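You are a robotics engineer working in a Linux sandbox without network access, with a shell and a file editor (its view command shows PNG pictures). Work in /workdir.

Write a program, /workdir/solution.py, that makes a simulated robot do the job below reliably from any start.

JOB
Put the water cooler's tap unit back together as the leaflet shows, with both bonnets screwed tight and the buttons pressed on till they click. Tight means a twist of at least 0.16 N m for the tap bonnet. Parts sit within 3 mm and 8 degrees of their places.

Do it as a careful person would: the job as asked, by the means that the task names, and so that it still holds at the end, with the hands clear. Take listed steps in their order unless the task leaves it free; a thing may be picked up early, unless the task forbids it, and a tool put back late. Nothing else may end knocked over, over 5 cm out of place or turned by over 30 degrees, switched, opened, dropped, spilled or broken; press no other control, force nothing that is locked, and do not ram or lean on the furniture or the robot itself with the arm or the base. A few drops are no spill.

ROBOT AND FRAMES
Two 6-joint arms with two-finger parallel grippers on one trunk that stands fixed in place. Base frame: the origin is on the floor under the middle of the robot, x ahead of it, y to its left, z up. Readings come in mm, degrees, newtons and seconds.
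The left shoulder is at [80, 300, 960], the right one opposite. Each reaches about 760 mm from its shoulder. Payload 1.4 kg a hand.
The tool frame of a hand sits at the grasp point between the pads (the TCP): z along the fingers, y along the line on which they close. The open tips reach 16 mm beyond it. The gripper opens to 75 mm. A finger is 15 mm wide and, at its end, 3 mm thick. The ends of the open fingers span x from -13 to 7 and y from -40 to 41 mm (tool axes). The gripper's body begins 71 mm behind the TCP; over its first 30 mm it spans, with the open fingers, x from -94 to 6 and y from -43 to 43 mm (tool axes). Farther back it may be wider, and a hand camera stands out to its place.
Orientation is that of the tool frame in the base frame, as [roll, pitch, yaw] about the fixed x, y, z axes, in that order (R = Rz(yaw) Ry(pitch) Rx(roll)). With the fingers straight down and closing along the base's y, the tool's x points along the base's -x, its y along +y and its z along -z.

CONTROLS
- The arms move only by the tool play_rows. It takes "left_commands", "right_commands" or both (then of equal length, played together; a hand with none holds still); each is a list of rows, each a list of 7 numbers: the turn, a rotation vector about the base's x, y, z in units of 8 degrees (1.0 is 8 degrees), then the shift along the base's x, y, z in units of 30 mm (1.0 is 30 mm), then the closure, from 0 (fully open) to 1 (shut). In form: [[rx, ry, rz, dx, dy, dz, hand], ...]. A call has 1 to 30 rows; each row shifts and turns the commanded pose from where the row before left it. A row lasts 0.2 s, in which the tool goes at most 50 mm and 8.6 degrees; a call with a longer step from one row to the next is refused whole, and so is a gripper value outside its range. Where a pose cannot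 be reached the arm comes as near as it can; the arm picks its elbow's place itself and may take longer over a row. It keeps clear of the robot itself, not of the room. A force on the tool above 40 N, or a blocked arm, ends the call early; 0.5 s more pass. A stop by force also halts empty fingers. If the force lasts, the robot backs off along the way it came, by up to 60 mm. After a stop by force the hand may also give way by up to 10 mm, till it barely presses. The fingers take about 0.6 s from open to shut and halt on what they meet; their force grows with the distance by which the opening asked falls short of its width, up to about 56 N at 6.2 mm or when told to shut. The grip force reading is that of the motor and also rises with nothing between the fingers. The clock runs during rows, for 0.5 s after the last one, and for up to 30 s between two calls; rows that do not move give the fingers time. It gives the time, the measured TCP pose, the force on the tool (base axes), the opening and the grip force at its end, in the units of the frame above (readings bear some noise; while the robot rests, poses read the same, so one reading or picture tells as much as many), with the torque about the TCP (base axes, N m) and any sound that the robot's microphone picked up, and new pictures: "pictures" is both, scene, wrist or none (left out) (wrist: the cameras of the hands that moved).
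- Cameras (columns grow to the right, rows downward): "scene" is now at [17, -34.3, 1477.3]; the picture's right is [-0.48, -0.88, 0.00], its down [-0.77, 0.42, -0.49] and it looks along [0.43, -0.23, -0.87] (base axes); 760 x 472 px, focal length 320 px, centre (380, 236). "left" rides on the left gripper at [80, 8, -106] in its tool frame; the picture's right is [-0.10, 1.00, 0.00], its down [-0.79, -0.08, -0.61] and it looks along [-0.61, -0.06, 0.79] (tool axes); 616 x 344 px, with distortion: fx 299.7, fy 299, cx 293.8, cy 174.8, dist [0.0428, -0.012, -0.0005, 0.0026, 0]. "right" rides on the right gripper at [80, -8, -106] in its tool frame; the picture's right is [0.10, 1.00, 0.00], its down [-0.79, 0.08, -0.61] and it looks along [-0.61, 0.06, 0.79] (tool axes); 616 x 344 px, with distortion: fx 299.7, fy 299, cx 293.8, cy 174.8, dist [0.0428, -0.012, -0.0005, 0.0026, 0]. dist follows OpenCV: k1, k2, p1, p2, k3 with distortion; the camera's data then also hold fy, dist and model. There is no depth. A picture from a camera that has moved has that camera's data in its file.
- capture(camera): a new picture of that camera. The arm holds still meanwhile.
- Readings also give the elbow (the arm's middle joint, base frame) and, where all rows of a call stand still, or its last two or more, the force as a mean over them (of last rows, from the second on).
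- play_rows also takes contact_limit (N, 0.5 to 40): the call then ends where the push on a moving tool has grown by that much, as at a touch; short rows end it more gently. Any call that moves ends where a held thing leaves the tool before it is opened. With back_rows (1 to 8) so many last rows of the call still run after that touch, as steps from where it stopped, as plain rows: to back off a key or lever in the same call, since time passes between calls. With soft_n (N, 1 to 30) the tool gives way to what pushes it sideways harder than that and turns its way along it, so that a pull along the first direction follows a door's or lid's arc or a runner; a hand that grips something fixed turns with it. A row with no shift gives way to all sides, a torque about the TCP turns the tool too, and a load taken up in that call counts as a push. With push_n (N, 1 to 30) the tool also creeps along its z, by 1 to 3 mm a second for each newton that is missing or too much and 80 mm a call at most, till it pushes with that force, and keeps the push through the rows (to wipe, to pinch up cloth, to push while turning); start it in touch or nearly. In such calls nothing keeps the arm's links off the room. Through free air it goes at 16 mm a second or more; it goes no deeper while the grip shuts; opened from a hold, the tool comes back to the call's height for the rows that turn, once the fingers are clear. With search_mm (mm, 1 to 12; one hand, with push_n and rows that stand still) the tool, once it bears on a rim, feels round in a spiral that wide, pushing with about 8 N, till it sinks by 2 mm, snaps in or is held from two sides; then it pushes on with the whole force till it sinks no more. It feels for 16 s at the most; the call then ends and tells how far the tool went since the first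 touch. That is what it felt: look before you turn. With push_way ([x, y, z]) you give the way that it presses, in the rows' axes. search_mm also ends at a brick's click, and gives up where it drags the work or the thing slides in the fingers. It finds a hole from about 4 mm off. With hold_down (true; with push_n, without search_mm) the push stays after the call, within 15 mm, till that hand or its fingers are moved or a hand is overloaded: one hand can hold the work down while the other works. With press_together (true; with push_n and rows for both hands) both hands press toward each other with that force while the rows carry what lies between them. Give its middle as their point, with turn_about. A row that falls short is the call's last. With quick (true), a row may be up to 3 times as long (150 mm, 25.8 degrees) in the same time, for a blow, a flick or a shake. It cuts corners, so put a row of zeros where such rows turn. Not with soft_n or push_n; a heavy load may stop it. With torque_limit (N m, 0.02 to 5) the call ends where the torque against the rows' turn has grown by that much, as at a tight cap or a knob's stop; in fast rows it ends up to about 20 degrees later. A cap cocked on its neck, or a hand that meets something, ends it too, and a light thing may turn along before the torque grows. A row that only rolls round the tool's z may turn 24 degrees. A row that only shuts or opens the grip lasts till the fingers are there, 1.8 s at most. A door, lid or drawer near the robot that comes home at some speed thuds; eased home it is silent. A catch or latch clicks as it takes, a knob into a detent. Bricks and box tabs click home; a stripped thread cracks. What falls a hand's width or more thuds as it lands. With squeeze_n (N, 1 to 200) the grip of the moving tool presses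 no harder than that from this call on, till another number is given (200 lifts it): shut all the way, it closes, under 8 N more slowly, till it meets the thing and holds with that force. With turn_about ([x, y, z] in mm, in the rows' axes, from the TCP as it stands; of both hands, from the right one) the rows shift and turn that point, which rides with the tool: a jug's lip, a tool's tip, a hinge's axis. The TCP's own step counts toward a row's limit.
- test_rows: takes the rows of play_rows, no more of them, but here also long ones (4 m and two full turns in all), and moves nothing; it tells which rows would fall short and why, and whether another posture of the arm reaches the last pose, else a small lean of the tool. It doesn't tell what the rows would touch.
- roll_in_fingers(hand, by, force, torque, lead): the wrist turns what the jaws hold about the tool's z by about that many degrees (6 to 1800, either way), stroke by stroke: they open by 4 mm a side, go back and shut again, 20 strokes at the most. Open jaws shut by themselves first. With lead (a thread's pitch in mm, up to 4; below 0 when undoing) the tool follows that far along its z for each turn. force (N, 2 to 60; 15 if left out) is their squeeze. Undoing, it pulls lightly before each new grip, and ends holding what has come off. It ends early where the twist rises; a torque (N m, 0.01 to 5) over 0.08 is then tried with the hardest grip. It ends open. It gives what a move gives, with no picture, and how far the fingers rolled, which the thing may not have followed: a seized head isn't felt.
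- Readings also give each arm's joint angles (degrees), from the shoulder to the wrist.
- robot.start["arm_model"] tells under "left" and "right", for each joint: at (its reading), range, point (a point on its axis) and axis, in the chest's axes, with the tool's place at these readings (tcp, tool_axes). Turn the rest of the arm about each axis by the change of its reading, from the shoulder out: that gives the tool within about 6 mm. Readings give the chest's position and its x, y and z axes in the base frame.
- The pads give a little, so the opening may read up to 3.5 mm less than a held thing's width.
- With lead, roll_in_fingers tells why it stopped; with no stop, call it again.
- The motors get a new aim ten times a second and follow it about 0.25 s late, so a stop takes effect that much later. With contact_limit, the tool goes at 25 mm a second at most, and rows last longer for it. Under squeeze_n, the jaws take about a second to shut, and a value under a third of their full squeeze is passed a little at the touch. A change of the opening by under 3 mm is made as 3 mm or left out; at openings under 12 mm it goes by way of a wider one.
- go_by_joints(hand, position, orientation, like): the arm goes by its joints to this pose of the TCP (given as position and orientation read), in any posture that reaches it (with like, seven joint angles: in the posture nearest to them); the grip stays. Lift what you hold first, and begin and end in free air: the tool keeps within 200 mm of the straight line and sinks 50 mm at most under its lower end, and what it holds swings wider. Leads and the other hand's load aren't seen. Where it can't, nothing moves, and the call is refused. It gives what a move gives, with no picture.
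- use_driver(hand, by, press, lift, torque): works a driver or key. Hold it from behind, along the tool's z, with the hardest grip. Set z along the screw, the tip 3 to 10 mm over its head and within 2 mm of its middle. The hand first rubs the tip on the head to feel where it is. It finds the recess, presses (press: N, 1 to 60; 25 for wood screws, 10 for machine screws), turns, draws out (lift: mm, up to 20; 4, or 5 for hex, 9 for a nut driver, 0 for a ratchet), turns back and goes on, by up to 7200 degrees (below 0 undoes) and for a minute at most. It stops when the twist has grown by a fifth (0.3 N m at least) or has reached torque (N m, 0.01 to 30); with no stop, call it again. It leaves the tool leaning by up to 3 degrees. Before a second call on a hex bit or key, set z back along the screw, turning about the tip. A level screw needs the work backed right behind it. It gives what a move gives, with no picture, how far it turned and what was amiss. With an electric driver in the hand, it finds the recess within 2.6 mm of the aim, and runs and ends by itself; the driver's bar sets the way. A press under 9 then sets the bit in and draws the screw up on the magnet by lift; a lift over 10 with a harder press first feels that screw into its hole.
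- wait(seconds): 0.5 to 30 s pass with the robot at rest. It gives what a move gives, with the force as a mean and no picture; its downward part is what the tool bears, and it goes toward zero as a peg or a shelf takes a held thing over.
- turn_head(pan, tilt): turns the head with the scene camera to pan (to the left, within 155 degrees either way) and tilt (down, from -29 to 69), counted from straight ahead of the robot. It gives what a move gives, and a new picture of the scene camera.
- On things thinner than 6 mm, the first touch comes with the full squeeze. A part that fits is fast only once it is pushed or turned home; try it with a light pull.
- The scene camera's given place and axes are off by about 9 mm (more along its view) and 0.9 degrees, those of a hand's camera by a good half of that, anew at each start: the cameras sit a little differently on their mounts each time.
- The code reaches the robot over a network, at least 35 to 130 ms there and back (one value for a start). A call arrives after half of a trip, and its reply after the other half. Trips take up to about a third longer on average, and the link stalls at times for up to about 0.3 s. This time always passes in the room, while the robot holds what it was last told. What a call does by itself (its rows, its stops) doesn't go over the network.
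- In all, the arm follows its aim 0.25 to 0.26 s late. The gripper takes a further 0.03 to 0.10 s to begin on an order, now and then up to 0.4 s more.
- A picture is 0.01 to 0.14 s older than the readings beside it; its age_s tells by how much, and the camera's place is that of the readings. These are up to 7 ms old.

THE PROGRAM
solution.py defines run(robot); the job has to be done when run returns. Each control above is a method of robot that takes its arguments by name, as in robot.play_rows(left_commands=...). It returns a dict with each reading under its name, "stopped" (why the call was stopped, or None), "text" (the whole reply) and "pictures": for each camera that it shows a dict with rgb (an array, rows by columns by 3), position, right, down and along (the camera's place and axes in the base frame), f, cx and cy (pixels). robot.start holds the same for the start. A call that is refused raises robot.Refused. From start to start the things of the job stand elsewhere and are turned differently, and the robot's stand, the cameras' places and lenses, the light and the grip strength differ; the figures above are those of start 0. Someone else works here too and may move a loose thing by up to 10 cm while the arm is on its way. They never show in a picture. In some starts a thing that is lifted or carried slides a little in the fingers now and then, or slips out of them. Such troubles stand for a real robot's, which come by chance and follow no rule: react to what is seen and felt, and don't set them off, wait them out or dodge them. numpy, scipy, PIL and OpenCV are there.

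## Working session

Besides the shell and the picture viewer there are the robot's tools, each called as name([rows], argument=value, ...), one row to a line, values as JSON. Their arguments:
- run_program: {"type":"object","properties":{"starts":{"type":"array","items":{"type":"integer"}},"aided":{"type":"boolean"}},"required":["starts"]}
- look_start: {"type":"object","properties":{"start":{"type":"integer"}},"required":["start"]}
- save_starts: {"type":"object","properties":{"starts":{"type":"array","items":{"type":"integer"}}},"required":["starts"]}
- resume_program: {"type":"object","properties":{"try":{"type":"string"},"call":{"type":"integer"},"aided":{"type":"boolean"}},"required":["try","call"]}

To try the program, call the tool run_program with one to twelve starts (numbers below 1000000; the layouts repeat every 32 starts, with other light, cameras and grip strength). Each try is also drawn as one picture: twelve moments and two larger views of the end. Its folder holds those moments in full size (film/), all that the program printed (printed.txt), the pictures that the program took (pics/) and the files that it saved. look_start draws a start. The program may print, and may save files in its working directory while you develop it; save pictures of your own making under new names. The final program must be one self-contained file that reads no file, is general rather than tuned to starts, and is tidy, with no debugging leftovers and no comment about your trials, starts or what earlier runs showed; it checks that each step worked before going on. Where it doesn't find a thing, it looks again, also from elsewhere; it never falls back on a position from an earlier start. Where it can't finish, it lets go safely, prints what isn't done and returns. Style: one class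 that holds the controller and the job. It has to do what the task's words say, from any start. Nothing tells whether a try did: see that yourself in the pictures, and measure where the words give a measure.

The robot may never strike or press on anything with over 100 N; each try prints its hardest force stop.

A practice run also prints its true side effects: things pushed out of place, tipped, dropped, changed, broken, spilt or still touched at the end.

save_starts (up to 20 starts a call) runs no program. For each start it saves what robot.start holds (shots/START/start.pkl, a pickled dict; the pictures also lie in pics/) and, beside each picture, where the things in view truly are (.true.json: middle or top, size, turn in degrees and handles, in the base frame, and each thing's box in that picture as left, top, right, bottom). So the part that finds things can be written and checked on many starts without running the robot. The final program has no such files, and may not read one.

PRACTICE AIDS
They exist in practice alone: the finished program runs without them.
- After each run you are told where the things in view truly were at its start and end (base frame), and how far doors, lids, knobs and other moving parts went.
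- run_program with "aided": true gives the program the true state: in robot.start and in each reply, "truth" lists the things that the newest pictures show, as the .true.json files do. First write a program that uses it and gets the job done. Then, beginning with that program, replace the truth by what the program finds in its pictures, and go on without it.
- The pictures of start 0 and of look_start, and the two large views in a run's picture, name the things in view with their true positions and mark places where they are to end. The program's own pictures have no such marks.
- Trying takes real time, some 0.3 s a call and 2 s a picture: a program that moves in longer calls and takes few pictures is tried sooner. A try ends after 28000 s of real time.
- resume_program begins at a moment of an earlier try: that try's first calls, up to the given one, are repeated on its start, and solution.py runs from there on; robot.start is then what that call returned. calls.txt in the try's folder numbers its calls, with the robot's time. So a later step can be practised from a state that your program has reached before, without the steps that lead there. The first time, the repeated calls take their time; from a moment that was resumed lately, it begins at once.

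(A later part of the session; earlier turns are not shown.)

```bash
cd /workdir; cat src/a_geom.py src/b_models.py
```

```text
"""Reassembles the tap unit of a water cooler with two soft arms and their cameras.

Lengths are in mm, angles in radians unless a name says otherwise, poses are 4 x 4 matrices.
"""
from itertools import product
from types import SimpleNamespace

import cv2
import numpy as np
from scipy.spatial import ConvexHull
from scipy.spatial.transform import Rotation

DEG = np.pi / 180
X, Y, Z = np.eye(3)
HANDS = ('left', 'right')
TABLE = 740.0


# ---------------------------------------------------------------- poses

def skew(v):
    return np.array([[0, -v[2], v[1]], [v[2], 0, -v[0]], [-v[1], v[0], 0]])


def turn(vector):
    """Pose that turns by a rotation vector."""
    angle, out = np.linalg.norm(vector), np.eye(4)
    if angle > 1e-12:
        k = skew(vector) / angle
        out[:3, :3] += np.sin(angle) * k + (1 - np.cos(angle)) * k @ k
    return out


def shift(x=0, y=0, z=0):
    out = np.eye(4)
    out[:3, 3] = x, y, z
    return out


def pose(rotation, position):
    out = shift(*position)
    out[:3, :3] = rotation[:3, :3]
    return out


def inverse(frame):
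    return pose(frame[:3, :3].T, -frame[:3, 3] @ frame[:3, :3])


def carry(frame, points):
    return np.asarray(points) @ frame[:3, :3].T + frame[:3, 3]


def rotation_vector(frame):
    return Rotation.from_matrix(frame[:3, :3]).as_rotvec()


def unit(v):
    return v / np.maximum(np.linalg.norm(v, axis=-1, keepdims=True), 1e-9)


def wrap(angle):
    return (angle + np.pi) % (2 * np.pi) - np.pi


def azimuth(v):
    return np.arctan2(v[1], v[0])


def tool_axes(heading, lean, roll=0.0):
    """Tool that points down, leant forward by lean along heading, then rolled about itself."""
    return turn(Z * heading) @ turn(Y * (np.pi - lean)) @ turn(Z * roll)


# ---------------------------------------------------------------- the arm

JOINT_AXES = np.array([Z, Y, Y, Y, X, Z])
LINKS = np.array([[0, 0, 0], [20, 0, 0], [0, 0, 264], [-60, 0, 245], [0, 0, 74], [0, 0, 0]])
WRIST_TO_TCP = np.array([44.0, 0, 166.2])
JOINT_LOW = np.array([-140, -85, 22, -86, -84, -115]) * DEG
JOINT_HIGH = np.array([140, 115, 170, 86, 84, 115]) * DEG


def forward(base, joints):
    """Frames of the six joints, then that of the tool."""
    frames = [shift(*base)]
    for link, axis, angle in zip(LINKS, JOINT_AXES, joints):
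        frames.append(frames[-1] @ pose(turn(axis * angle), link))
    return np.array(frames[1:] + [frames[-1] @ shift(*WRIST_TO_TCP)])


def joint_twists(frames, about):
    """Turn and shift of a point on the tool per radian of each joint, as columns."""
    axes = np.einsum('jab,jb->ja', frames[:6, :3, :3], JOINT_AXES)
    return np.vstack([axes.T, np.cross(axes, about - frames[:6, :3, 3]).T])


def backward(base, tool):
    """Joint angles for a tool pose, elbow up; NaN where it is out of reach."""
    wrist = carry(tool, -WRIST_TO_TCP) - base
    heading = azimuth(wrist)
    axes = turn(-Z * heading) @ tool
    pitch = np.arctan2(axes[0, 2], axes[2, 2]) % (2 * np.pi)
    out = np.hypot(*wrist[:2]) - LINKS[1, 0] - LINKS[4, 2] * np.sin(pitch)
    up = wrist[2] - LINKS[4, 2] * np.cos(pitch)
    upper, fore = np.linalg.norm(LINKS[2:4], axis=1)
    cosine = (out ** 2 + up ** 2 - upper ** 2 - fore ** 2) / (2 * upper * fore)
    if abs(cosine) > 1:
        return np.full(6, np.nan)
    bend = np.arccos(cosine)
    shoulder = np.arctan2(out, up) - np.arctan2(fore * np.sin(bend), upper + fore * cosine)
    elbow = bend - np.arctan2(LINKS[3, 0], LINKS[3, 2])
    return np.array([heading, shoulder, elbow, pitch - shoulder - elbow,
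                     -np.arcsin(np.clip(axes[1, 2], -1, 1)), np.arctan2(axes[1, 0], axes[1, 1])])


def slack(joints):
    """Angle left to the nearest joint limit; below zero for an impossible posture."""
    return np.nan_to_num(np.minimum(joints - JOINT_LOW, JOINT_HIGH - joints), nan=-1).min()


# ---------------------------------------------------------------- shapes

def ring(radius, z, sides=24):
    angle = np.arange(sides) * 2 * np.pi / sides
    return np.column_stack([np.cos(angle) * radius * 1.005, np.sin(angle) * radius * 1.005,
                            np.full(sides, z)])


def lathe(*profile, sides=24):
    """Corners of a round piece given as (radius, height) pairs."""
    return np.vstack([ring(radius, z, sides) for radius, z in profile])


def oblong(x, y, z, corner=0.0):
    """Outline of a level rectangle over the ranges x and y, with round corners."""
    points = []
    for quarter, (i, j) in enumerate(((1, 1), (0, 1), (0, 0), (1, 0))):
        for angle in (quarter + np.linspace(0, 1, 4 if corner else 1)) * np.pi / 2:
            points.append([x[i] + corner * (np.cos(angle) + 1 - 2 * i),
                           y[j] + corner * (np.sin(angle) + 1 - 2 * j), z])
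    return np.array(points, float)


def block(x, y, z, corner=0.0):
    return np.vstack([oblong(x, y, level, corner) for level in z])


def soft_block(x, y, z, radius):
    """Corners of a box whose edges are all rounded."""
    levels = []
    for angle in np.linspace(0, np.pi / 2, 4):
        inset, rise = radius * (1 - np.cos(angle)), radius * (1 - np.sin(angle))
        levels.append(block((x[0] + inset, x[1] - inset), (y[0] + inset, y[1] - inset),
                            (z[0] + rise, z[1] - rise), radius - inset + 0.01))
    return np.vstack(levels)


def closed(line):
    return np.vstack([line, line[:1]])


def convex(corners):
    hull, middle = ConvexHull(corners), (corners.min(0) + corners.max(0)) / 2
    return SimpleNamespace(corners=corners, hull=hull, planes=np.unique(hull.equations.round(4), axis=0),
                           middle=middle, radius=np.linalg.norm(corners - middle, axis=1).max())


def shape(solids, lines=(), blanks=(), walls=None):
    """Model of convex solids, which show edges, marked lines, and blanks, which show none.

    A hollow thing gives the walls that really take up room and hide other things.
    """
    pieces, ends, faces, first = [convex(corners) for corners in [*solids, *blanks]], [], [], 0
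    for piece in pieces[:len(solids)]:
        planes = piece.hull.equations
        for k, near in enumerate(piece.hull.neighbors.T):
            real = (near > np.arange(len(near))) & ((planes * planes[near])[:, :3].sum(1) < 0.9999)
            ends.append(np.delete(piece.hull.simplices, k, axis=1)[real] + first)
            faces.append(np.stack([planes[real], planes[near[real]]], axis=1))
        first += len(piece.corners)
    for line in lines:
        ends.append(np.arange(len(line) - 1)[:, None] + [first, first + 1])
        faces.append(np.tile([0, 0, 0, 1.0], (len(line) - 1, 2, 1)))
        first += len(line)
    corners, faces = np.vstack([*solids, *lines, *blanks]), np.vstack(faces)
    middle = (corners.min(0) + corners.max(0)) / 2
    return SimpleNamespace(pieces=pieces, walls=[convex(wall) for wall in walls] if walls else pieces,
                           corners=corners, ends=np.vstack(ends), faces=faces, middle=middle,
                           sharp=(faces[:, 0, :3] * faces[:, 1, :3]).sum(1) < 0.65,
                           radius=np.linalg.norm(corners - middle, axis=1).max())


def skin(pieces, spacing):
    """Points spread over the surface of convex pieces."""
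    points = []
    for piece in pieces:
        for a, b, c in piece.corners[piece.hull.simplices]:
            count = int(2 * max(np.linalg.norm([a - b, b - c, c - a], axis=1)) / spacing) + 1
            u, v = np.mgrid[:count + 1, :count + 1].reshape(2, -1, 1) / count
            points.append((a + u * (b - a) + v * (c - a))[(u + v)[:, 0] < 1.001])
    points = np.vstack(points)
    points = points[np.argsort(-np.linalg.norm(points - points.mean(0), axis=1))]
    return points[np.unique(np.floor(points / spacing).astype(int), axis=0, return_index=True)[1]]


def bounds(frame, corners):
    """Obstacle round the corners: its inverse pose, half sizes and the radius of its upright edges."""
    middle, half = (corners.min(0) + corners.max(0)) / 2, np.ptp(corners, axis=0) / 2
    is_round = np.linalg.norm((corners - middle)[:, :2], axis=1).max() < 1.05 * half[:2].min()
    return np.r_[inverse(frame @ shift(*middle))[:3].ravel(), half, half[:2].min() * is_round]


def distances(obstacles, points):
    """Signed distance from each obstacle to each point."""
    back, corner = obstacles[:, :12].reshape(-1, 3, 4), obstacles[:, 15:]
    x, y, z = (np.abs(back[..., :3] @ points.T + back[..., 3:]) - obstacles[:, 12:15, None]).swapaxes(0, 1)
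    x, y = x + corner, y + corner
    flat = np.hypot(x.clip(0), y.clip(0)) + np.maximum(x, y).clip(max=0) - corner
    return np.hypot(flat.clip(0), z.clip(0)) + np.maximum(flat, z).clip(max=0)


def hidden(pieces, eye, points, margin):
    """Which points the pieces, grown by margin, hide from the eye."""
    out, rays = np.zeros(len(points), bool), eye - points
    length = np.maximum((rays ** 2).sum(1), 1e-9)
    for piece in pieces:
        along = np.clip(((piece.middle - points) * rays).sum(1) / length, 0, 1)
        miss = np.linalg.norm(points + along[:, None] * rays - piece.middle, axis=1)
        near = np.flatnonzero((miss < piece.radius + margin) & ~out)
        if len(near):
            height = points[near] @ piece.planes[:, :3].T + piece.planes[:, 3] - margin
            rate = rays[near] @ piece.planes[:, :3].T
            crossing = -height / np.where(np.abs(rate) < 1e-9, 1e-9, rate)
            enter = np.where(rate <= -1e-9, crossing, 0).max(1).clip(0)
            leave = np.where(rate <= -1e-9, 1, crossing).min(1).clip(max=1)
            out[near] = enter < leave
    return out


# ---------------------------------------------------------------- pictures

def camera_pose(picture):
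    axes = np.array([picture['right'], picture['down'], picture['along']], float).T
    return pose(Rotation.from_matrix(axes).as_matrix(), picture['position'])


def lens_of(picture):
    return SimpleNamespace(focal=np.array([picture['f'], picture.get('fy', picture['f'])]),
                           centre=np.array([picture['cx'], picture['cy']]),
                           dist=np.array(picture.get('dist', np.zeros(5)), float),
                           size=np.array(picture['rgb'].shape[1::-1]))


def bend_rays(lens, flat):
    x, y = flat.T
    k1, k2, p1, p2, k3 = lens.dist
    r2 = np.minimum(x * x + y * y, 2.5)
    radial = 1 + r2 * (k1 + r2 * (k2 + r2 * k3))
    return np.column_stack([x * radial + 2 * p1 * x * y + p2 * (r2 + 2 * x * x),
                            y * radial + p1 * (r2 + 2 * y * y) + 2 * p2 * x * y])


def project(lens, points):
    """Pixels of points given in the camera's frame."""
    flat = np.clip(points[:, :2] / np.maximum(points[:, 2:], 1), -5, 5)
    return bend_rays(lens, flat) * lens.focal + lens.centre


def rays_of(lens, pixels):
    seen = (np.reshape(pixels, (-1, 2)) - lens.centre) / lens.focal
    flat = seen.copy()
    for _ in range(5):
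        flat += seen - bend_rays(lens, flat)
    return np.column_stack([flat, np.ones(len(flat))])


def in_picture(lens, pixels, border):
    return ((pixels > border) & (pixels < lens.size - 1 - border)).all(-1)


def sample(image, pixels):
    grid = pixels.astype(np.float32).reshape(len(pixels), -1, 2)
    values = cv2.remap(image, grid, None, cv2.INTER_LINEAR, borderMode=cv2.BORDER_REPLICATE)
    return values.reshape(pixels.shape[:-1] + image.shape[2:])


def outline(model, lens, placed, spacing):
    """Points along the edges that a model shows to a camera, with the edges' directions."""
    eye = inverse(placed)[:3, 3]
    front = model.faces[..., :3] @ eye + model.faces[..., 3] > 0
    rim = front[:, 0] != front[:, 1]
    edges = np.flatnonzero(rim | (model.sharp & front.all(1)))
    start, end = model.corners[model.ends[edges].T]
    depth = np.maximum(np.linalg.norm((start + end) / 2 - eye, axis=1), 40)
    across = np.linalg.norm(np.cross(end - start, unit((start + end) / 2 - eye)), axis=1)
    steps = np.r_[0, np.cumsum(across * lens.focal[0] / depth / spacing)]
    marks = np.arange(0.5, steps[-1])
    which = np.searchsorted(steps, marks) - 1
    share = (marks - steps[which]) / np.diff(steps)[which]
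    points = start[which] + share[:, None] * (end - start)[which]
    way = unit(end - start)[which]
    outward = model.faces[edges[which], :, :3].sum(1) * rim[edges[which], None]
    way[(np.cross(way, points - eye) * outward).sum(1) < 0] *= -1
    return SimpleNamespace(points=points, way=way, rim=rim[edges[which]], edge=edges[which], share=share)


def subset(record, keep):
    return SimpleNamespace(**{name: value[keep] for name, value in vars(record).items()})


def pixel_rates(lens, camera, points):
    """How the pixels of world points move with a twist (turn about the origin, shift)."""
    local = carry(inverse(camera), points)
    rates = np.zeros((len(points), 2, 3))
    rates[:, 0, 0] = rates[:, 1, 1] = 1
    rates[:, :, 2] = -local[:, :2] / local[:, 2:]
    rates = (rates * lens.focal[:, None] / local[:, 2, None, None]) @ camera[:3, :3].T
    return np.concatenate([np.cross(points[:, None], rates), rates], axis=2)


def edge_image(rgb):
    """Picture in which changes of hue count for more than shadows, scaled by its grain."""
    image = cv2.GaussianBlur(rgb.astype(np.float32), (0, 0), 0.6)
    red, green, blue = cv2.split(image)
    image = cv2.merge([(red + green + blue) / 3, 0.8 * (red - green), 0.6 * (blue - (red + green) / 2)])
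    grain = np.median(np.linalg.norm(image[:, 2:] - image[:, :-2], axis=2))
    return image / max(grain, 1.0)


def find_edges(image, pixels, normals, reach):
    """Offset along each normal to the likeliest edge within reach, and that edge's strength."""
    steps = np.arange(-np.ceil(reach) - 1.5, np.ceil(reach) + 1.6, 0.5)
    tangents = normals[:, ::-1] * [1, -1]
    grid = (pixels[:, None, None] + steps[:, None, None] * normals[:, None, None]
            + np.array([-1.2, 0, 1.2])[:, None] * tangents[:, None, None])
    profile = sample(image, grid).mean(2)
    slope, steps = np.linalg.norm(profile[:, 4:] - profile[:, :-4], axis=2), steps[2:-2]
    before, here, after = slope[:, :-2], slope[:, 1:-1], slope[:, 2:]
    merit = (here >= before) * (here > after) * np.sqrt(here) * np.exp(-0.7 * (steps[1:-1] / reach) ** 2)
    rows, best = np.arange(len(pixels)), merit.argmax(1)
    before, here, after = before[rows, best], here[rows, best], after[rows, best]
    offset = steps[1:-1][best] + 0.25 * (after - before) / np.maximum(2 * here - before - after, 1e-6)
    found = merit[rows, best] > 0
    return np.where(found, offset, 0), here * found


def edge_maps(image):
    """For eight directions, how clearly an edge with that normal runs through each pixel."""
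    dx, dy = (cv2.Sobel(image, cv2.CV_32F, *order) / 4 for order in ((1, 0), (0, 1)))
    a, b = (cv2.GaussianBlur(v.sum(2), (0, 0), 0.8) for v in (dx * dx - dy * dy, 2 * dx * dy))
    power = cv2.GaussianBlur((dx * dx + dy * dy).sum(2), (0, 0), 0.8)
    clear = np.hypot(a, b) + 1e-6
    strength = clear / (power + 2.0) * power ** 0.25 / (power ** 0.25 + 1)
    return [strength * np.maximum((a * np.cos(t) + b * np.sin(t)) / clear, 0).astype(np.float32) ** 2
            for t in np.arange(8, dtype=np.float32) * np.float32(np.pi / 4)]


# ---------------------------------------------------------------- models
# A thing's origin is the middle of its foot, z up. The unit's origin is under its pan's middle,
# x towards its back wall.

TAP_SPACING, TAP_TOP = 52.1, 178.0


def finger_shape(side):
    outer = np.array([[6.3, 0.6, 15.9], [7.3, 2.2, 12.4], [5.9, 7.7, -9.6], [6.5, 9.7, -17.6],
                      [6.3, 16.3, -32.6], [6.3, 21, -43.6]])
    inner = np.array([[-2.2, 0, 15.6], [-7.4, 0, 12.4], [-20.7, 0.2, -2.6], [-34.7, 1.25, -17.6],
                      [-46.5, 2, -30.6], [-52, 2.6, -35.6]])
    cuts = np.stack([outer, inner, outer * [1, 0, 1] + inner * Y, inner + 2.5 * Y], axis=1)
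    blanks = [np.vstack(cuts[:3]), np.vstack(cuts[2:]),
              np.vstack([cuts[5], block((-94, 6.5), (2, 25.5), (-71, -53))])]
    return shape([], [np.vstack([outer[::-1], inner]) * [1, side, 1]], [b * [1, side, 1] for b in blanks])


def unit_shape():
    solids = [soft_block((-48.3, 81.7), (-100, 100), (-20, 12.2), 3.3),
              soft_block((46, 80.2), (-95.3, 95.3), (0, 168.1), 6)]
    lines = [oblong((-29.8, 29.8), (-85.8, 85.8), 17.8), oblong((-33.9, 33.9), (-89.9, 89.9), 17.8)]
    blanks = []
    for side in (1, -1):
        tap = shift(y=side * TAP_SPACING)
        solids += [carry(tap, lathe((13, 151.9), (13.3, TAP_TOP))),
                   carry(tap, lathe((4.1, 131.9), (6.5, 153), sides=16))]
        lines += [carry(tap, ring(9.3, TAP_TOP)), carry(tap, ring(13.1, 159))]
        blanks.append(carry(tap @ shift(z=160) @ turn(Y * np.pi / 2), lathe((6.5, 12), (6.5, 48), sides=8)))
    return shape(solids, [closed(line) for line in lines], blanks)


def pan_shape():
    walls = [block((-29, 29), (-85, 85), (0, 2))]
    for side in (1, -1):
        walls += [block((26.7 * side, 29 * side), (-85, 85), (0, 23.5)),
                  block((-29, 29), (82.7 * side, 85 * side), (0, 23.5))]
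    body = np.vstack([oblong((-28.3, 28.3), (-84.2, 84.2), 0, 4.5), oblong((-29, 29), (-85, 85), 23.5, 4.5)])
    return shape([body, lathe((12.8, 3), (12.8, 6.8))], [closed(oblong((-26.7, 26.7), (-82.7, 82.7), 23.5, 3))], walls=walls)


def grille_shape():
    slots = [oblong((-18.9, 18.9), (side * (18 + 9 * k) - 1.85, side * (18 + 9 * k) + 1.85), 9)
             for k in range(7) for side in (1, -1)]
    lines = [closed(line) for line in [ring(6, 9), oblong((-29.1, 29.1), (-85.2, 85.2), 9, 5.3), *slots]]
    return shape([], lines, [block((-29, 29), (-85, 85), (7, 9), 5.3), block((-26, 26), (-82, 82), (0, 7))])


FINGERS = [finger_shape(side) for side in (1, -1)]
PALM = shape([block((-94, 6), (-37, 37), (-91, -66)), block((-87, -1), (-43, 43), (-91, -71)),
              block((-93, -70), (-15, 15), (-109, -91)), lathe((28, -150), (28, -91), sides=12) - 44 * X])
STALK = shape([block((-17, 72), (-12, 12), (-126, -115)),
               np.array([[x, y, z] for x, z in ((80, -103), (98, -118), (85, -134), (67, -120)) for y in (-21, 21)], float)])
UNIT = unit_shape()
MAT = shape([], [closed(oblong((-223.5, 91.5), (-380, 380), 0))])
SHAPES = {
    'pan': pan_shape(),
    'float': shape([lathe((10.9, 0), (10.9, 13.6)), lathe((5, 13), (5, 21.2), (3.5, 23.7), sides=16)]),
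    'grille': grille_shape(),
    'seal': shape([lathe((7.4, 0), (8.7, 2), (9.05, 21.8))], [closed(ring(3.35, 21.8))]),
    'plunger': shape([lathe((8.55, 11), (8.55, 14.9)), lathe((3.5, 14), (3.5, 50.2), (2.3, 52.9), sides=16),
                      lathe((1.9, 0), (2.9, 2.6), (2.9, 12), sides=16)]),
    'spring': shape([lathe((5.8, -0.2), (6.35, 1), (6.35, 16), (5.5, 17.3))]),
    'bonnet': shape([lathe((17.3, 0), (17.3, 41.7), (14.7, 46), sides=32)],
                    [closed(ring(14.4, 0)), closed(ring(4.2, 46))]),
    'button': shape([lathe((12.85, 0), (12.8, 13.1), (11.25, 15), (5, 16.7))]),
}

# Balls that cover the arm up to the gripper: joint, centre in that joint's frame, radius.
ARM_BALLS = np.array([[1, 0, 0, z, 48] for z in range(0, 265, 44)]
                     + [[2, -min(z, 60), 0, z, 40] for z in range(35, 246, 35)]
                     + [[3, -50, 0, 35, 38], [3, -55, 0, 74, 42], [4, 0, 0, -5, 42], [4, 0, 0, 30, 30]], float)
MOUNT_PLATE = shape([block((-200, 172), (-405, 405), (798, 864))])
HEAD_POST = block((-60, 60), (-45, 45), (860, 1500))
TABLE_TOP = block((-260, 400), (-1500, 1500), (-60, 0))
# Kept clear, in the mat's frame: the wall, the leaflet and its stand, the next workplaces.
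SURROUNDINGS = [(np.eye(4), block((285, 400), (-1500, 1500), (0, 900))),
                (np.eye(4), block((100, 300), (-213, 213), (0, 100))),
                (shift(98, 0, 100) @ turn(Y * 29 * DEG), block((0, 120), (-214, 214), (0, 306))),
                (np.eye(4), block((-110, 60), (455, 1200), (0, 205))),
                (np.eye(4), block((-260, 300), (440, 1200), (0, 15))),
                (np.eye(4), block((-260, 58), (-1200, -447), (0, 135))),
                (np.eye(4), block((90, 300), (-1200, -490), (0, 400)))]
# Sockets, pegs and rails that belong to the mat.
SURROUNDINGS += [(shift(26, y), lathe((8, 0), (8, 12))) for y in (-235, 235)]
SURROUNDINGS += [(shift(-52, y), lathe((4, 0), (4, 6))) for y in (-166, 166)]
SURROUNDINGS += [(shift(0, y), block((-200, -117), (-4, 4), (0, 10))) for y in (-55, -156)]


def arm_balls(frames):
    joints = frames[ARM_BALLS[:, 0].astype(int)]
    return np.einsum('nab,nb->na', joints[:, :3, :3], ARM_BALLS[:, 1:4]) + joints[:, :3, 3]


# The joints read wrong by about this much, but such that the tool's place is right in one posture.
JOINT_ERROR = np.array([0.6, 1.0, 0.7, 3.5, 2.5, 2.5]) * DEG
TRUED_POSTURE = np.array([0, 20, 85, 75, 0, 0]) * DEG
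HAND_MASS_CENTRE = np.array([-44, 0, -110])
FLEX = np.array([0, 0, 0, 0.007, 0.007, 0.007]) * DEG
DRIFT = np.array([0.12, 0.12, 0.12, 0.25, 0.3, 0.25]) * DEG
STIFFNESS = np.array([80, 80, 80, 10, 10, 10]) * 1000.0
FRICTION = np.array([0.22, 0.55, 0.45, 0.36, 0.3, 0.3]) * DEG


def grasp(spot, lean, width, spin=0.0, depth=11.0, merit=0.0):
    """Tool pose in a part's frame, leant by lean degrees, with the fingers reaching down to spot."""
    frame = tool_axes(spin * DEG, lean * DEG) @ shift(z=-depth)
    frame[:3, 3] += np.array(spot) - Z * carry(frame, FINGERS[0].pieces[0].corners)[:, 2].min()
    return SimpleNamespace(hold=frame, width=width, lean=lean, merit=merit)


def round_grasps(low, width, leans, best):
    return [grasp((0, 0, low), lean, width, merit=-abs(lean - best) / 10) for lean in leans]


LEANS = (-20, 0, 15, 25, 35, 42, 48, 53)
SIDE_LEANS = (-52, -45, -35, -20, 0, 20, 35, 45, 52)
GRASPS = {
    'pan': [grasp((x, 83.8, 12), lean, 2.3) for x in (-12, 0) for lean in SIDE_LEANS]
    + [grasp((-27.8, y, 12), lean, 2.3, 90) for y in (-68, -40, 0, 40, 68) for lean in SIDE_LEANS],
    'float': round_grasps(14.5, 10, LEANS, 50),
    'grille': [grasp((0, y, 2.5), lean, 58, 90) for y in (0, 30, 55, 73) for lean in SIDE_LEANS],
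    'seal': round_grasps(14.5, 18, LEANS, 40),
    'plunger': round_grasps(32, 7, LEANS + (65,), 40),
    'spring': round_grasps(5, 12.7, LEANS, 40),
    'bonnet': [grasp((0, 0, 18), lean, 34.6, depth=7, merit=-abs(lean - 70) / 20)
               for lean in (*range(40, 141, 10), *range(-140, -39, 10))],
    'button': round_grasps(3, 25.6, LEANS, 40) + round_grasps(7, 25.6, (56,), 20),
}
# Height of each part's foot in the unit, and how far it sinks from first touch to there.
SEATS = {'pan': (12.2, 6), 'float': (14.5, 4), 'grille': (28.7, 10), 'seal': (166, 12), 'plunger': (177, 11),
         'spring': (192, 38), 'bonnet': (169, 62), 'button': (221.3, 9)}
PAD = np.array([0, 0, 11.0])
TRAY_KINDS = ('pan', 'float', 'grille')
SQUEEZE = {'pan': 200, 'float': 20, 'grille': 200, 'seal': 20, 'plunger': 25, 'spring': 12, 'bonnet': 200, 'button': 200}


def resting(kind, tilt, lift=0.0):
    """Pose of a part that lies over the origin with its axis tilted by so many degrees."""
    frame = turn(Y * tilt * DEG) @ shift(*-SHAPES[kind].middle)
    return shift(z=lift - carry(frame, SHAPES[kind].corners)[:, 2].min()) @ frame


# How the parts are laid out, then how else they can come to lie.
RESTS = {'pan': [resting('pan', 0), resting('pan', 180)],
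         'float': [resting('float', tilt) for tilt in (0, 90, 125)],
         'grille': [resting('grille', 0, 10), resting('grille', 0), resting('grille', 180)],
         'seal': [resting('seal', tilt) for tilt in (0, 90, 180)],
         'plunger': [resting('plunger', tilt) for tilt in (0, 98)],
         'spring': [resting('spring', tilt) for tilt in (0, 90)],
         'bonnet': [resting('bonnet', tilt) for tilt in (90, 0, 180)],
         'button': [resting('button', tilt) for tilt in (0, 90, 180)]}
# Colours as logarithms against the mat's (brightness, red, blue), and how far the hues may stray.
COLOURS = {'pan': (-1.12, 0.37, -0.15, 0.13), 'grille': (0.28, 0.36, -0.18, 0.13), 'bonnet': (-0.88, 0.33, -0.14, 0.13),
           'float': (-0.66, 1.6, -0.95, 0.3), 'seal': (-0.74, 0.97, -1.33, 0.28), 'blue button': (-0.24, -0.1, 0.58, 0.2),
           'grey button': (0.24, 0.35, -0.16, 0.11), 'plunger': (0.18, 0.38, -0.32, 0.14), 'spring': (-0.18, 0.26, -0.11, 0.14)}
PARTS = ('blue button', 'seal', 'seal', 'float', 'grille', 'pan', 'bonnet', 'bonnet', 'plunger', 'plunger',
         'grey button', 'spring', 'spring')
CELL = 2.0
CHART = np.dstack(np.broadcast_arrays(*np.mgrid[-270:270:CELL, -500:500:CELL], 14.0))


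def chart_cell(point):
    return tuple(((point - CHART[0, 0])[:2] / CELL).astype(int).clip(0, np.array(CHART.shape[:2]) - 1))


# The leaflet's steps: the part and its tap (1 is cold, on the left; 0 is the drip tray).
STEPS = [('pan', 0), ('float', 0), ('grille', 0), *product(('seal', 'plunger', 'spring', 'bonnet'), (1, -1)),
         ('blue button', 1), ('grey button', -1)]
GUIDES = {'float': 'pan', 'grille': 'pan', 'spring': 'plunger', 'bonnet': 'plunger', 'button': 'plunger'}
SURVEY_SPOTS = [(-150, 120), (-140, 330), (80, 300), (20, 170)]
SPARE_SPOTS = [(-60, 0), (-200, 0), (-200, 250), (-60, 400), (-60, 250), (150, 330), (40, 130)]
GAP = 5.0
STROKE_OPENING = 48.0


def seat(kind, side):
    """A part's final pose in the unit's frame."""
    return shift(0, side * TAP_SPACING, SEATS[kind][0])


# Pushes that bring a part home (N); how far above its seat it may be let go; how far off it may then sit.
PRESSES = {'seal': (6, 10), 'plunger': (6,), 'bonnet': (4,), 'button': (7, 11, 14, 17)}
HOME = {'pan': 3, 'float': 2.5, 'grille': 5.5, 'seal': 3, 'plunger': 3, 'spring': 6, 'bonnet': 10.5}
SITS = {'pan': (2.8, 1.8, 3), 'float': (2.8, 1.6, 6), 'grille': (2.8, 1.8, 3), 'seal': (2, 3, 8), 'plunger': (3, 3, 8),
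        'spring': (4, 4, 15), 'button': (3, 3, 9)}
```

```bash
cd /workdir; cat src/c_see.py
```

```text
class TapUnitJob:
    """Controller and job. One Kalman filter holds the arms' errors and every thing's pose."""

    # ------------------------------------------------------------ what is known

    def set_up_beliefs(self, start):
        self.state, self.doubt, self.things = np.zeros(0), np.zeros((0, 0)), []
        self.head = self.add_thing('head', None, None, np.eye(4), [0] * 7)
        self.eye = self.add_thing('scene', None, self.head, np.eye(4), [0.8 * DEG] * 3 + [7, 7, 10, 0.006])
        self.add_thing('plate', MOUNT_PLATE, None, np.eye(4), [0] * 7)
        self.mat = self.add_thing('mat', MAT, None, shift(390, 0, TABLE), [0] * 7)
        self.unit = self.add_thing('unit', UNIT, self.mat, np.eye(4), [0] * 7)
        for frame, corners in SURROUNDINGS:
            self.things.append(SimpleNamespace(name='room', model=shape([corners]), parent=self.mat, frame=frame,
                                               known=True, states=self.head.states, arm=False))
        self.parts = [self.add_thing(name, SHAPES[name.split()[-1]], self.mat, np.eye(4), [0] * 7) for name in PARTS]
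        for part in self.parts:
            part.kind, part.known = part.name.split()[-1], False
        self.hands = [self.add_hand(name, side, start) for name, side in zip(HANDS, (1, -1))]

    def add_states(self, spreads):
        first, count = len(self.state), len(spreads)
        self.state = np.r_[self.state, np.zeros(count)]
        self.doubt = np.pad(self.doubt, (0, count))
        self.doubt[first:, first:] = np.diag(np.square(spreads))
        return np.arange(first, first + count)

    def add_thing(self, name, model, parent, frame, spreads):
        """Its states: turn and shift in the parent's axes, and the error of its size or lens."""
        thing = SimpleNamespace(name=name, model=model, parent=parent, frame=frame, known=model is not None,
                                states=self.add_states(spreads), arm=False)
        self.things.append(thing)
        return thing

    def add_hand(self, name, side, start):
        """Its states: each joint's fixed error, its drift with the posture, and the shoulder's shift."""
        hand = SimpleNamespace(name=name, side=side, shoulder=np.array([60, 300 * side, 960.0]), arm=True, held=None,
                               states=self.add_states([*JOINT_ERROR, *DRIFT, 2, 2, 2]))
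        frames, link = forward(hand.shoulder, TRUED_POSTURE), np.eye(15)
        link[12:, :6] = -joint_twists(frames, frames[-1, :3, 3])[3:]
        own = np.ix_(hand.states, hand.states)
        self.doubt[own] = link @ self.doubt[own] @ link.T
        reading = self.tool_reading(hand, start)
        hand.joints, hand.opening = backward(hand.shoulder, reading), start[name + '_opening']
        mount = inverse(reading) @ camera_pose(start['pictures'][name])
        hand.mount = mount
        hand.camera = self.add_thing(name, None, hand, mount, [0.5 * DEG] * 3 + [4, 4, 5.5, 0.004])
        hand.fingers = [self.add_thing('finger', model, hand, np.eye(4), [0, 0, 0, 0, 0.15, 0, 0])
                        for model in FINGERS]
        for model in (PALM, STALK):
            self.add_thing('body', model, hand, np.eye(4), [0] * 7)
        self.note_posture(hand, reading, hand.opening)
        return hand

    @staticmethod
    def tool_reading(hand, reply):
        axes = Rotation.from_euler('xyz', reply[hand.name + '_orientation'], degrees=True).as_matrix()
        return pose(axes, reply[hand.name + '_position'])

    def note_posture(self, hand, reading, opening):
        joints = backward(hand.shoulder, reading)
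        if np.isnan(joints).any():
            joints = hand.joints
        moved = np.abs(joints - hand.joints)
        keep = np.exp(-np.linalg.norm(moved) / (60 * DEG) - 0.04 * np.minimum(moved / (0.3 * DEG), 1))
        drift = hand.states[6:12]
        self.state[drift] *= keep
        self.doubt[drift] *= keep[:, None]
        self.doubt[:, drift] *= keep
        self.doubt[drift, drift] += (1 - keep ** 2) * DRIFT ** 2
        frames = forward(hand.shoulder, joints)
        hand.joints, hand.opening = joints, opening
        hand.flex = -FLEX * joint_twists(frames, carry(frames[-1], HAND_MASS_CENTRE))[5]
        for finger, side in zip(hand.fingers, (1, -1)):
            finger.frame = shift(y=side * opening / 2)

    def joint_error(self, hand):
        return self.state[hand.states[:6]] + self.state[hand.states[6:12]] + hand.flex

    def true_joints(self, hand):
        return hand.joints + self.joint_error(hand)

    def base(self, hand):
        return hand.shoulder + self.state[hand.states[12:]]

    def links(self, hand, joints=None):
        return forward(self.base(hand), self.true_joints(hand) if joints is None else joints)

    def where(self, thing):
        if thing is None:
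            return np.eye(4)
        if thing.arm:
            return self.links(thing)[-1]
        return self.where(thing.parent) @ self.local(thing)

    def local(self, thing):
        change = self.state[thing.states]
        return pose(turn(change[:3]) @ thing.frame, thing.frame[:3, 3] + change[3:6])

    def twists(self, thing):
        """How a thing's true pose changes with the states."""
        if thing is None:
            return np.zeros((6, len(self.state)))
        if thing.arm:
            out = self.twists(None)
            out[:, thing.states[:12]] = np.tile(joint_twists(self.links(thing), 0), 2)
            out[3:, thing.states[12:]] = np.eye(3)
            return out
        out, axes = self.twists(thing.parent), self.where(thing.parent)[:3, :3]
        out[:3, thing.states[:3]] = out[3:, thing.states[3:6]] = axes
        out[3:, thing.states[:3]] = skew(self.where(thing)[:3, 3]) @ axes
        return out

    def put(self, thing, parent, frame, turns, shifts, about=None):
        """Believe afresh that a thing is at this world pose and rides with this parent."""
        thing.parent, thing.frame, thing.known = parent, inverse(self.where(parent)) @ frame, True
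        self.state[thing.states] = self.doubt[thing.states] = self.doubt[:, thing.states] = 0
        self.loosen(thing, turns, shifts, about)

    def loosen(self, thing, turns, shifts, about=None):
        """Adds doubt: turns in degrees about a point, and shifts, both in the parent's frame."""
        spread = np.eye(6)
        if about is not None:
            spread[3:, :3] = skew(about - self.local(thing)[:3, 3])
        spread = spread * np.r_[np.ones(3) * turns * DEG, np.ones(3) * shifts]
        self.doubt[np.ix_(thing.states[:6], thing.states[:6])] += spread @ spread.T

    # ------------------------------------------------------------ fitting models to pictures

    def open_view(self, name, picture):
        if name == 'scene':
            camera, self.head.frame = self.eye, camera_pose(picture)
        else:
            hand = self.hands[HANDS.index(name)]
            camera = hand.camera
            self.note_posture(hand, camera_pose(picture) @ inverse(hand.mount), hand.opening)
        return SimpleNamespace(camera=camera, rgb=picture['rgb'], given=lens_of(picture),
                               image=edge_image(picture['rgb']), maps={})

    def lens(self, view):
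        zoom = 1 + self.state[view.camera.states[6]]
        return SimpleNamespace(**{**vars(view.given), 'focal': view.given.focal * zoom})

    def pixels(self, view, points):
        local = carry(inverse(self.where(view.camera)), np.reshape(points, (-1, 3)))
        return np.where(local[:, 2:] > 15, project(self.lens(view), local), -100)

    def covered(self, view, points, owner=None):
        """Which world points lie behind a known thing or an arm."""
        eye, out = self.where(view.camera)[:3, 3], np.zeros(len(points), bool)
        for thing in self.things:
            if thing.known and not (thing.model is STALK and thing.parent is view.camera.parent):
                back = inverse(self.where(thing))
                margin = -0.25 if thing is owner else 0.8
                out[~out] = hidden(thing.model.walls, carry(back, eye), carry(back, points[~out]), margin)
        for hand in self.hands:
            if view.camera is not hand.camera:
                rays, centres = (eye - points)[:, None], arm_balls(self.links(hand))
                along = (((centres - points[:, None]) * rays).sum(2) / (rays ** 2).sum(2)).clip(0, 1)
                miss = np.linalg.norm(points[:, None] + along[..., None] * rays - centres, axis=2)
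                out |= (miss < ARM_BALLS[:, 4]).any(1)
        return out

    def trace(self, view, thing):
        """Edge points of a thing that the picture should show."""
        frame, lens = self.where(thing), self.lens(view)
        placed = inverse(self.where(view.camera)) @ frame
        marks = outline(thing.model, lens, placed, 2.5 if thing.model.radius < 80 else 4.0)
        points = carry(frame, marks.points)
        marks = subset(marks, in_picture(lens, self.pixels(view, points), 4) & (points[:, 2] > TABLE - 3))
        return subset(marks, ~self.covered(view, carry(frame, marks.points), thing))

    def linearise(self, view, group, traces):
        """Pixels and normals of traced edges, and how they move: pixels = rates @ gains @ states."""
        camera, lens, own = self.where(view.camera), self.lens(view), self.twists(view.camera)
        pixels, normals, rates, gains = [], [], [], []
        for number, (thing, marks) in enumerate(zip(group, traces)):
            frame = self.where(thing)
            swell = (marks.points - thing.model.middle) @ frame[:3, :3].T / thing.model.radius
            points = carry(frame, marks.points) + swell * self.state[thing.states[6]]
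            here, moves = self.pixels(view, points), pixel_rates(lens, camera, points)
            normal = unit(self.pixels(view, points + 0.1 * marks.way @ frame[:3, :3].T) - here)[:, ::-1] * [1, -1]
            rate = np.zeros((len(points), 2, 8 * len(group)))
            rate[:, :, 8 * number:8 * number + 8] = np.dstack([moves, moves[..., 3:] @ swell[..., None], here - lens.centre])
            gain = np.vstack([self.twists(thing) - own, np.zeros((2, len(self.state)))])
            gain[6, thing.states[6]] = gain[7, view.camera.states[6]] = 1
            for pile, item in zip((pixels, normals, rates, gains), (here, normal, rate, gain)):
                pile.append(item)
        return [np.concatenate(pile) for pile in (pixels, normals, rates, gains)]

    def blurred_maps(self, view, blur):
        if not view.maps:
            view.maps[0] = edge_maps(view.image)
        if blur not in view.maps:
            view.maps[blur] = np.array([(cv2.GaussianBlur(m, (0, 0), blur) - cv2.blur(m, (8 * blur + 1,) * 2))
                                        * np.sqrt(blur) for m in view.maps[0]])
        return view.maps[blur]

    def search(self, view, group, random):
        """Anneal random guesses over all that the doubt allows; gives the best change of state."""
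        pixels, normals, rates, gains = self.linearise(view, group, [self.trace(view, thing) for thing in group])
        if len(pixels) < 12:
            return 0
        some = np.linspace(0, len(pixels) - 1, min(len(pixels), 220)).astype(int)
        pixels, rates = pixels[some], rates[some]
        bins = np.round(np.arctan2(normals[some, 1], normals[some, 0]) * 8 / np.pi).astype(int) % 8
        values, vectors = np.linalg.eigh(self.doubt)
        root = vectors * np.sqrt(values.clip(0))
        moves, sizes, ways = np.linalg.svd(rates.reshape(2 * len(pixels), -1) @ gains @ root, full_matrices=False)
        count = min(int((sizes > 0.8 * np.sqrt(len(pixels))).sum()), 8)
        if not count:
            return 0
        moves, spread = (moves * sizes)[:, :count].T.astype(np.float32), sizes[:count] / np.sqrt(len(pixels))
        guesses = 1.2 * random.standard_normal((int(np.clip(60 * np.prod(spread.clip(1.5) / 1.5), 400, 8000)), count))
        for blur in (4, 4, 4, 2, 2, 2, 1, 1, 1)[0 if spread[0] > 6 else 4:]:
            spots = (pixels + 0.5 + (guesses @ moves).reshape(len(guesses), -1, 2)).astype(int).clip(0, view.given.size - 1)
            merit = self.blurred_maps(view, blur)[bins, spots[..., 1], spots[..., 0]].mean(1)
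            best = guesses[np.argsort(0.002 * (guesses ** 2).sum(1) - merit)[:15 * blur]]
            step = np.minimum(0.6 * blur / spread, 0.6)
            guesses = np.vstack([best, np.repeat(best, 20, 0) + step * random.standard_normal((20 * len(best), count))])
        return root @ ways[:count].T @ best[0]

    def refine(self, view, group, prior, reaches):
        """Pulls the state onto the nearest edges. Gives the share of them found and the doubt removed."""
        traces = [self.trace(view, thing) for thing in group]
        counts = np.array([len(marks.points) for marks in traces])
        if counts.sum() < 12:
            return SimpleNamespace(support=-1, state=prior)
        for reach in reaches:
            pixels, normals, rates, gains = self.linearise(view, group, traces)
            offsets, strength = find_edges(view.image, pixels, normals, reach)
            rates, spread = np.einsum('na,nak->nk', normals, rates), self.doubt @ gains.T
            wanted, left = offsets + rates @ gains @ (self.state - prior), offsets
            trust = strength ** 4 / (strength ** 4 + 2.5 ** 4) / 0.5 ** 2 / np.repeat(1 + counts / 30, counts)
            for scale in (reach / 2, reach / 3, reach / 3):
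                weighted = rates.T * trust / (1 + (left / scale) ** 2) ** 2
                gain = spread @ np.linalg.inv(np.eye(len(gains)) + weighted @ rates @ gains @ spread)
                self.state = prior + gain @ weighted @ wanted
                left = wanted - rates @ gains @ (self.state - prior)
        return SimpleNamespace(support=np.mean((np.abs(left) < 0.8) & (strength > 1.6)), state=self.state,
                               learnt=gain @ weighted @ rates @ spread.T, details=(pixels, normals, offsets, left, strength))

    def fit(self, view, group, need=0.55, tries=1):
        """Matches things to a picture and learns from it if the share of edges found reaches need.

        Returns that share, or -1 where the picture can't show them.
        """
        sizes = [thing.states[6] for thing in group]
        self.state[sizes] = self.doubt[sizes] = self.doubt[:, sizes] = 0
        self.doubt[sizes, sizes] = 0.25 ** 2
        prior, matches = self.state, []
        for attempt in range(tries):
            start = best.state if attempt % 3 else prior
            self.state = start
            self.state = start + self.search(view, group, np.random.default_rng(attempt))
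            matches.append(self.refine(view, group, prior, (6, 5, 4, 3, 3, 2, 1.6)[0 if attempt % 2 else 4:]))
            best = max(matches, key=lambda match: match.support)
            if best.support > 0.82:
                break
        self.state = prior
        if best.support > 0:
            self.report_fit(view, group, *best.details, best.support)
        if best.support >= need:
            self.state = best.state
            self.doubt -= (best.learnt + best.learnt.T) / 2
        return best.support

    def report_fit(self, *details):
        pass
```

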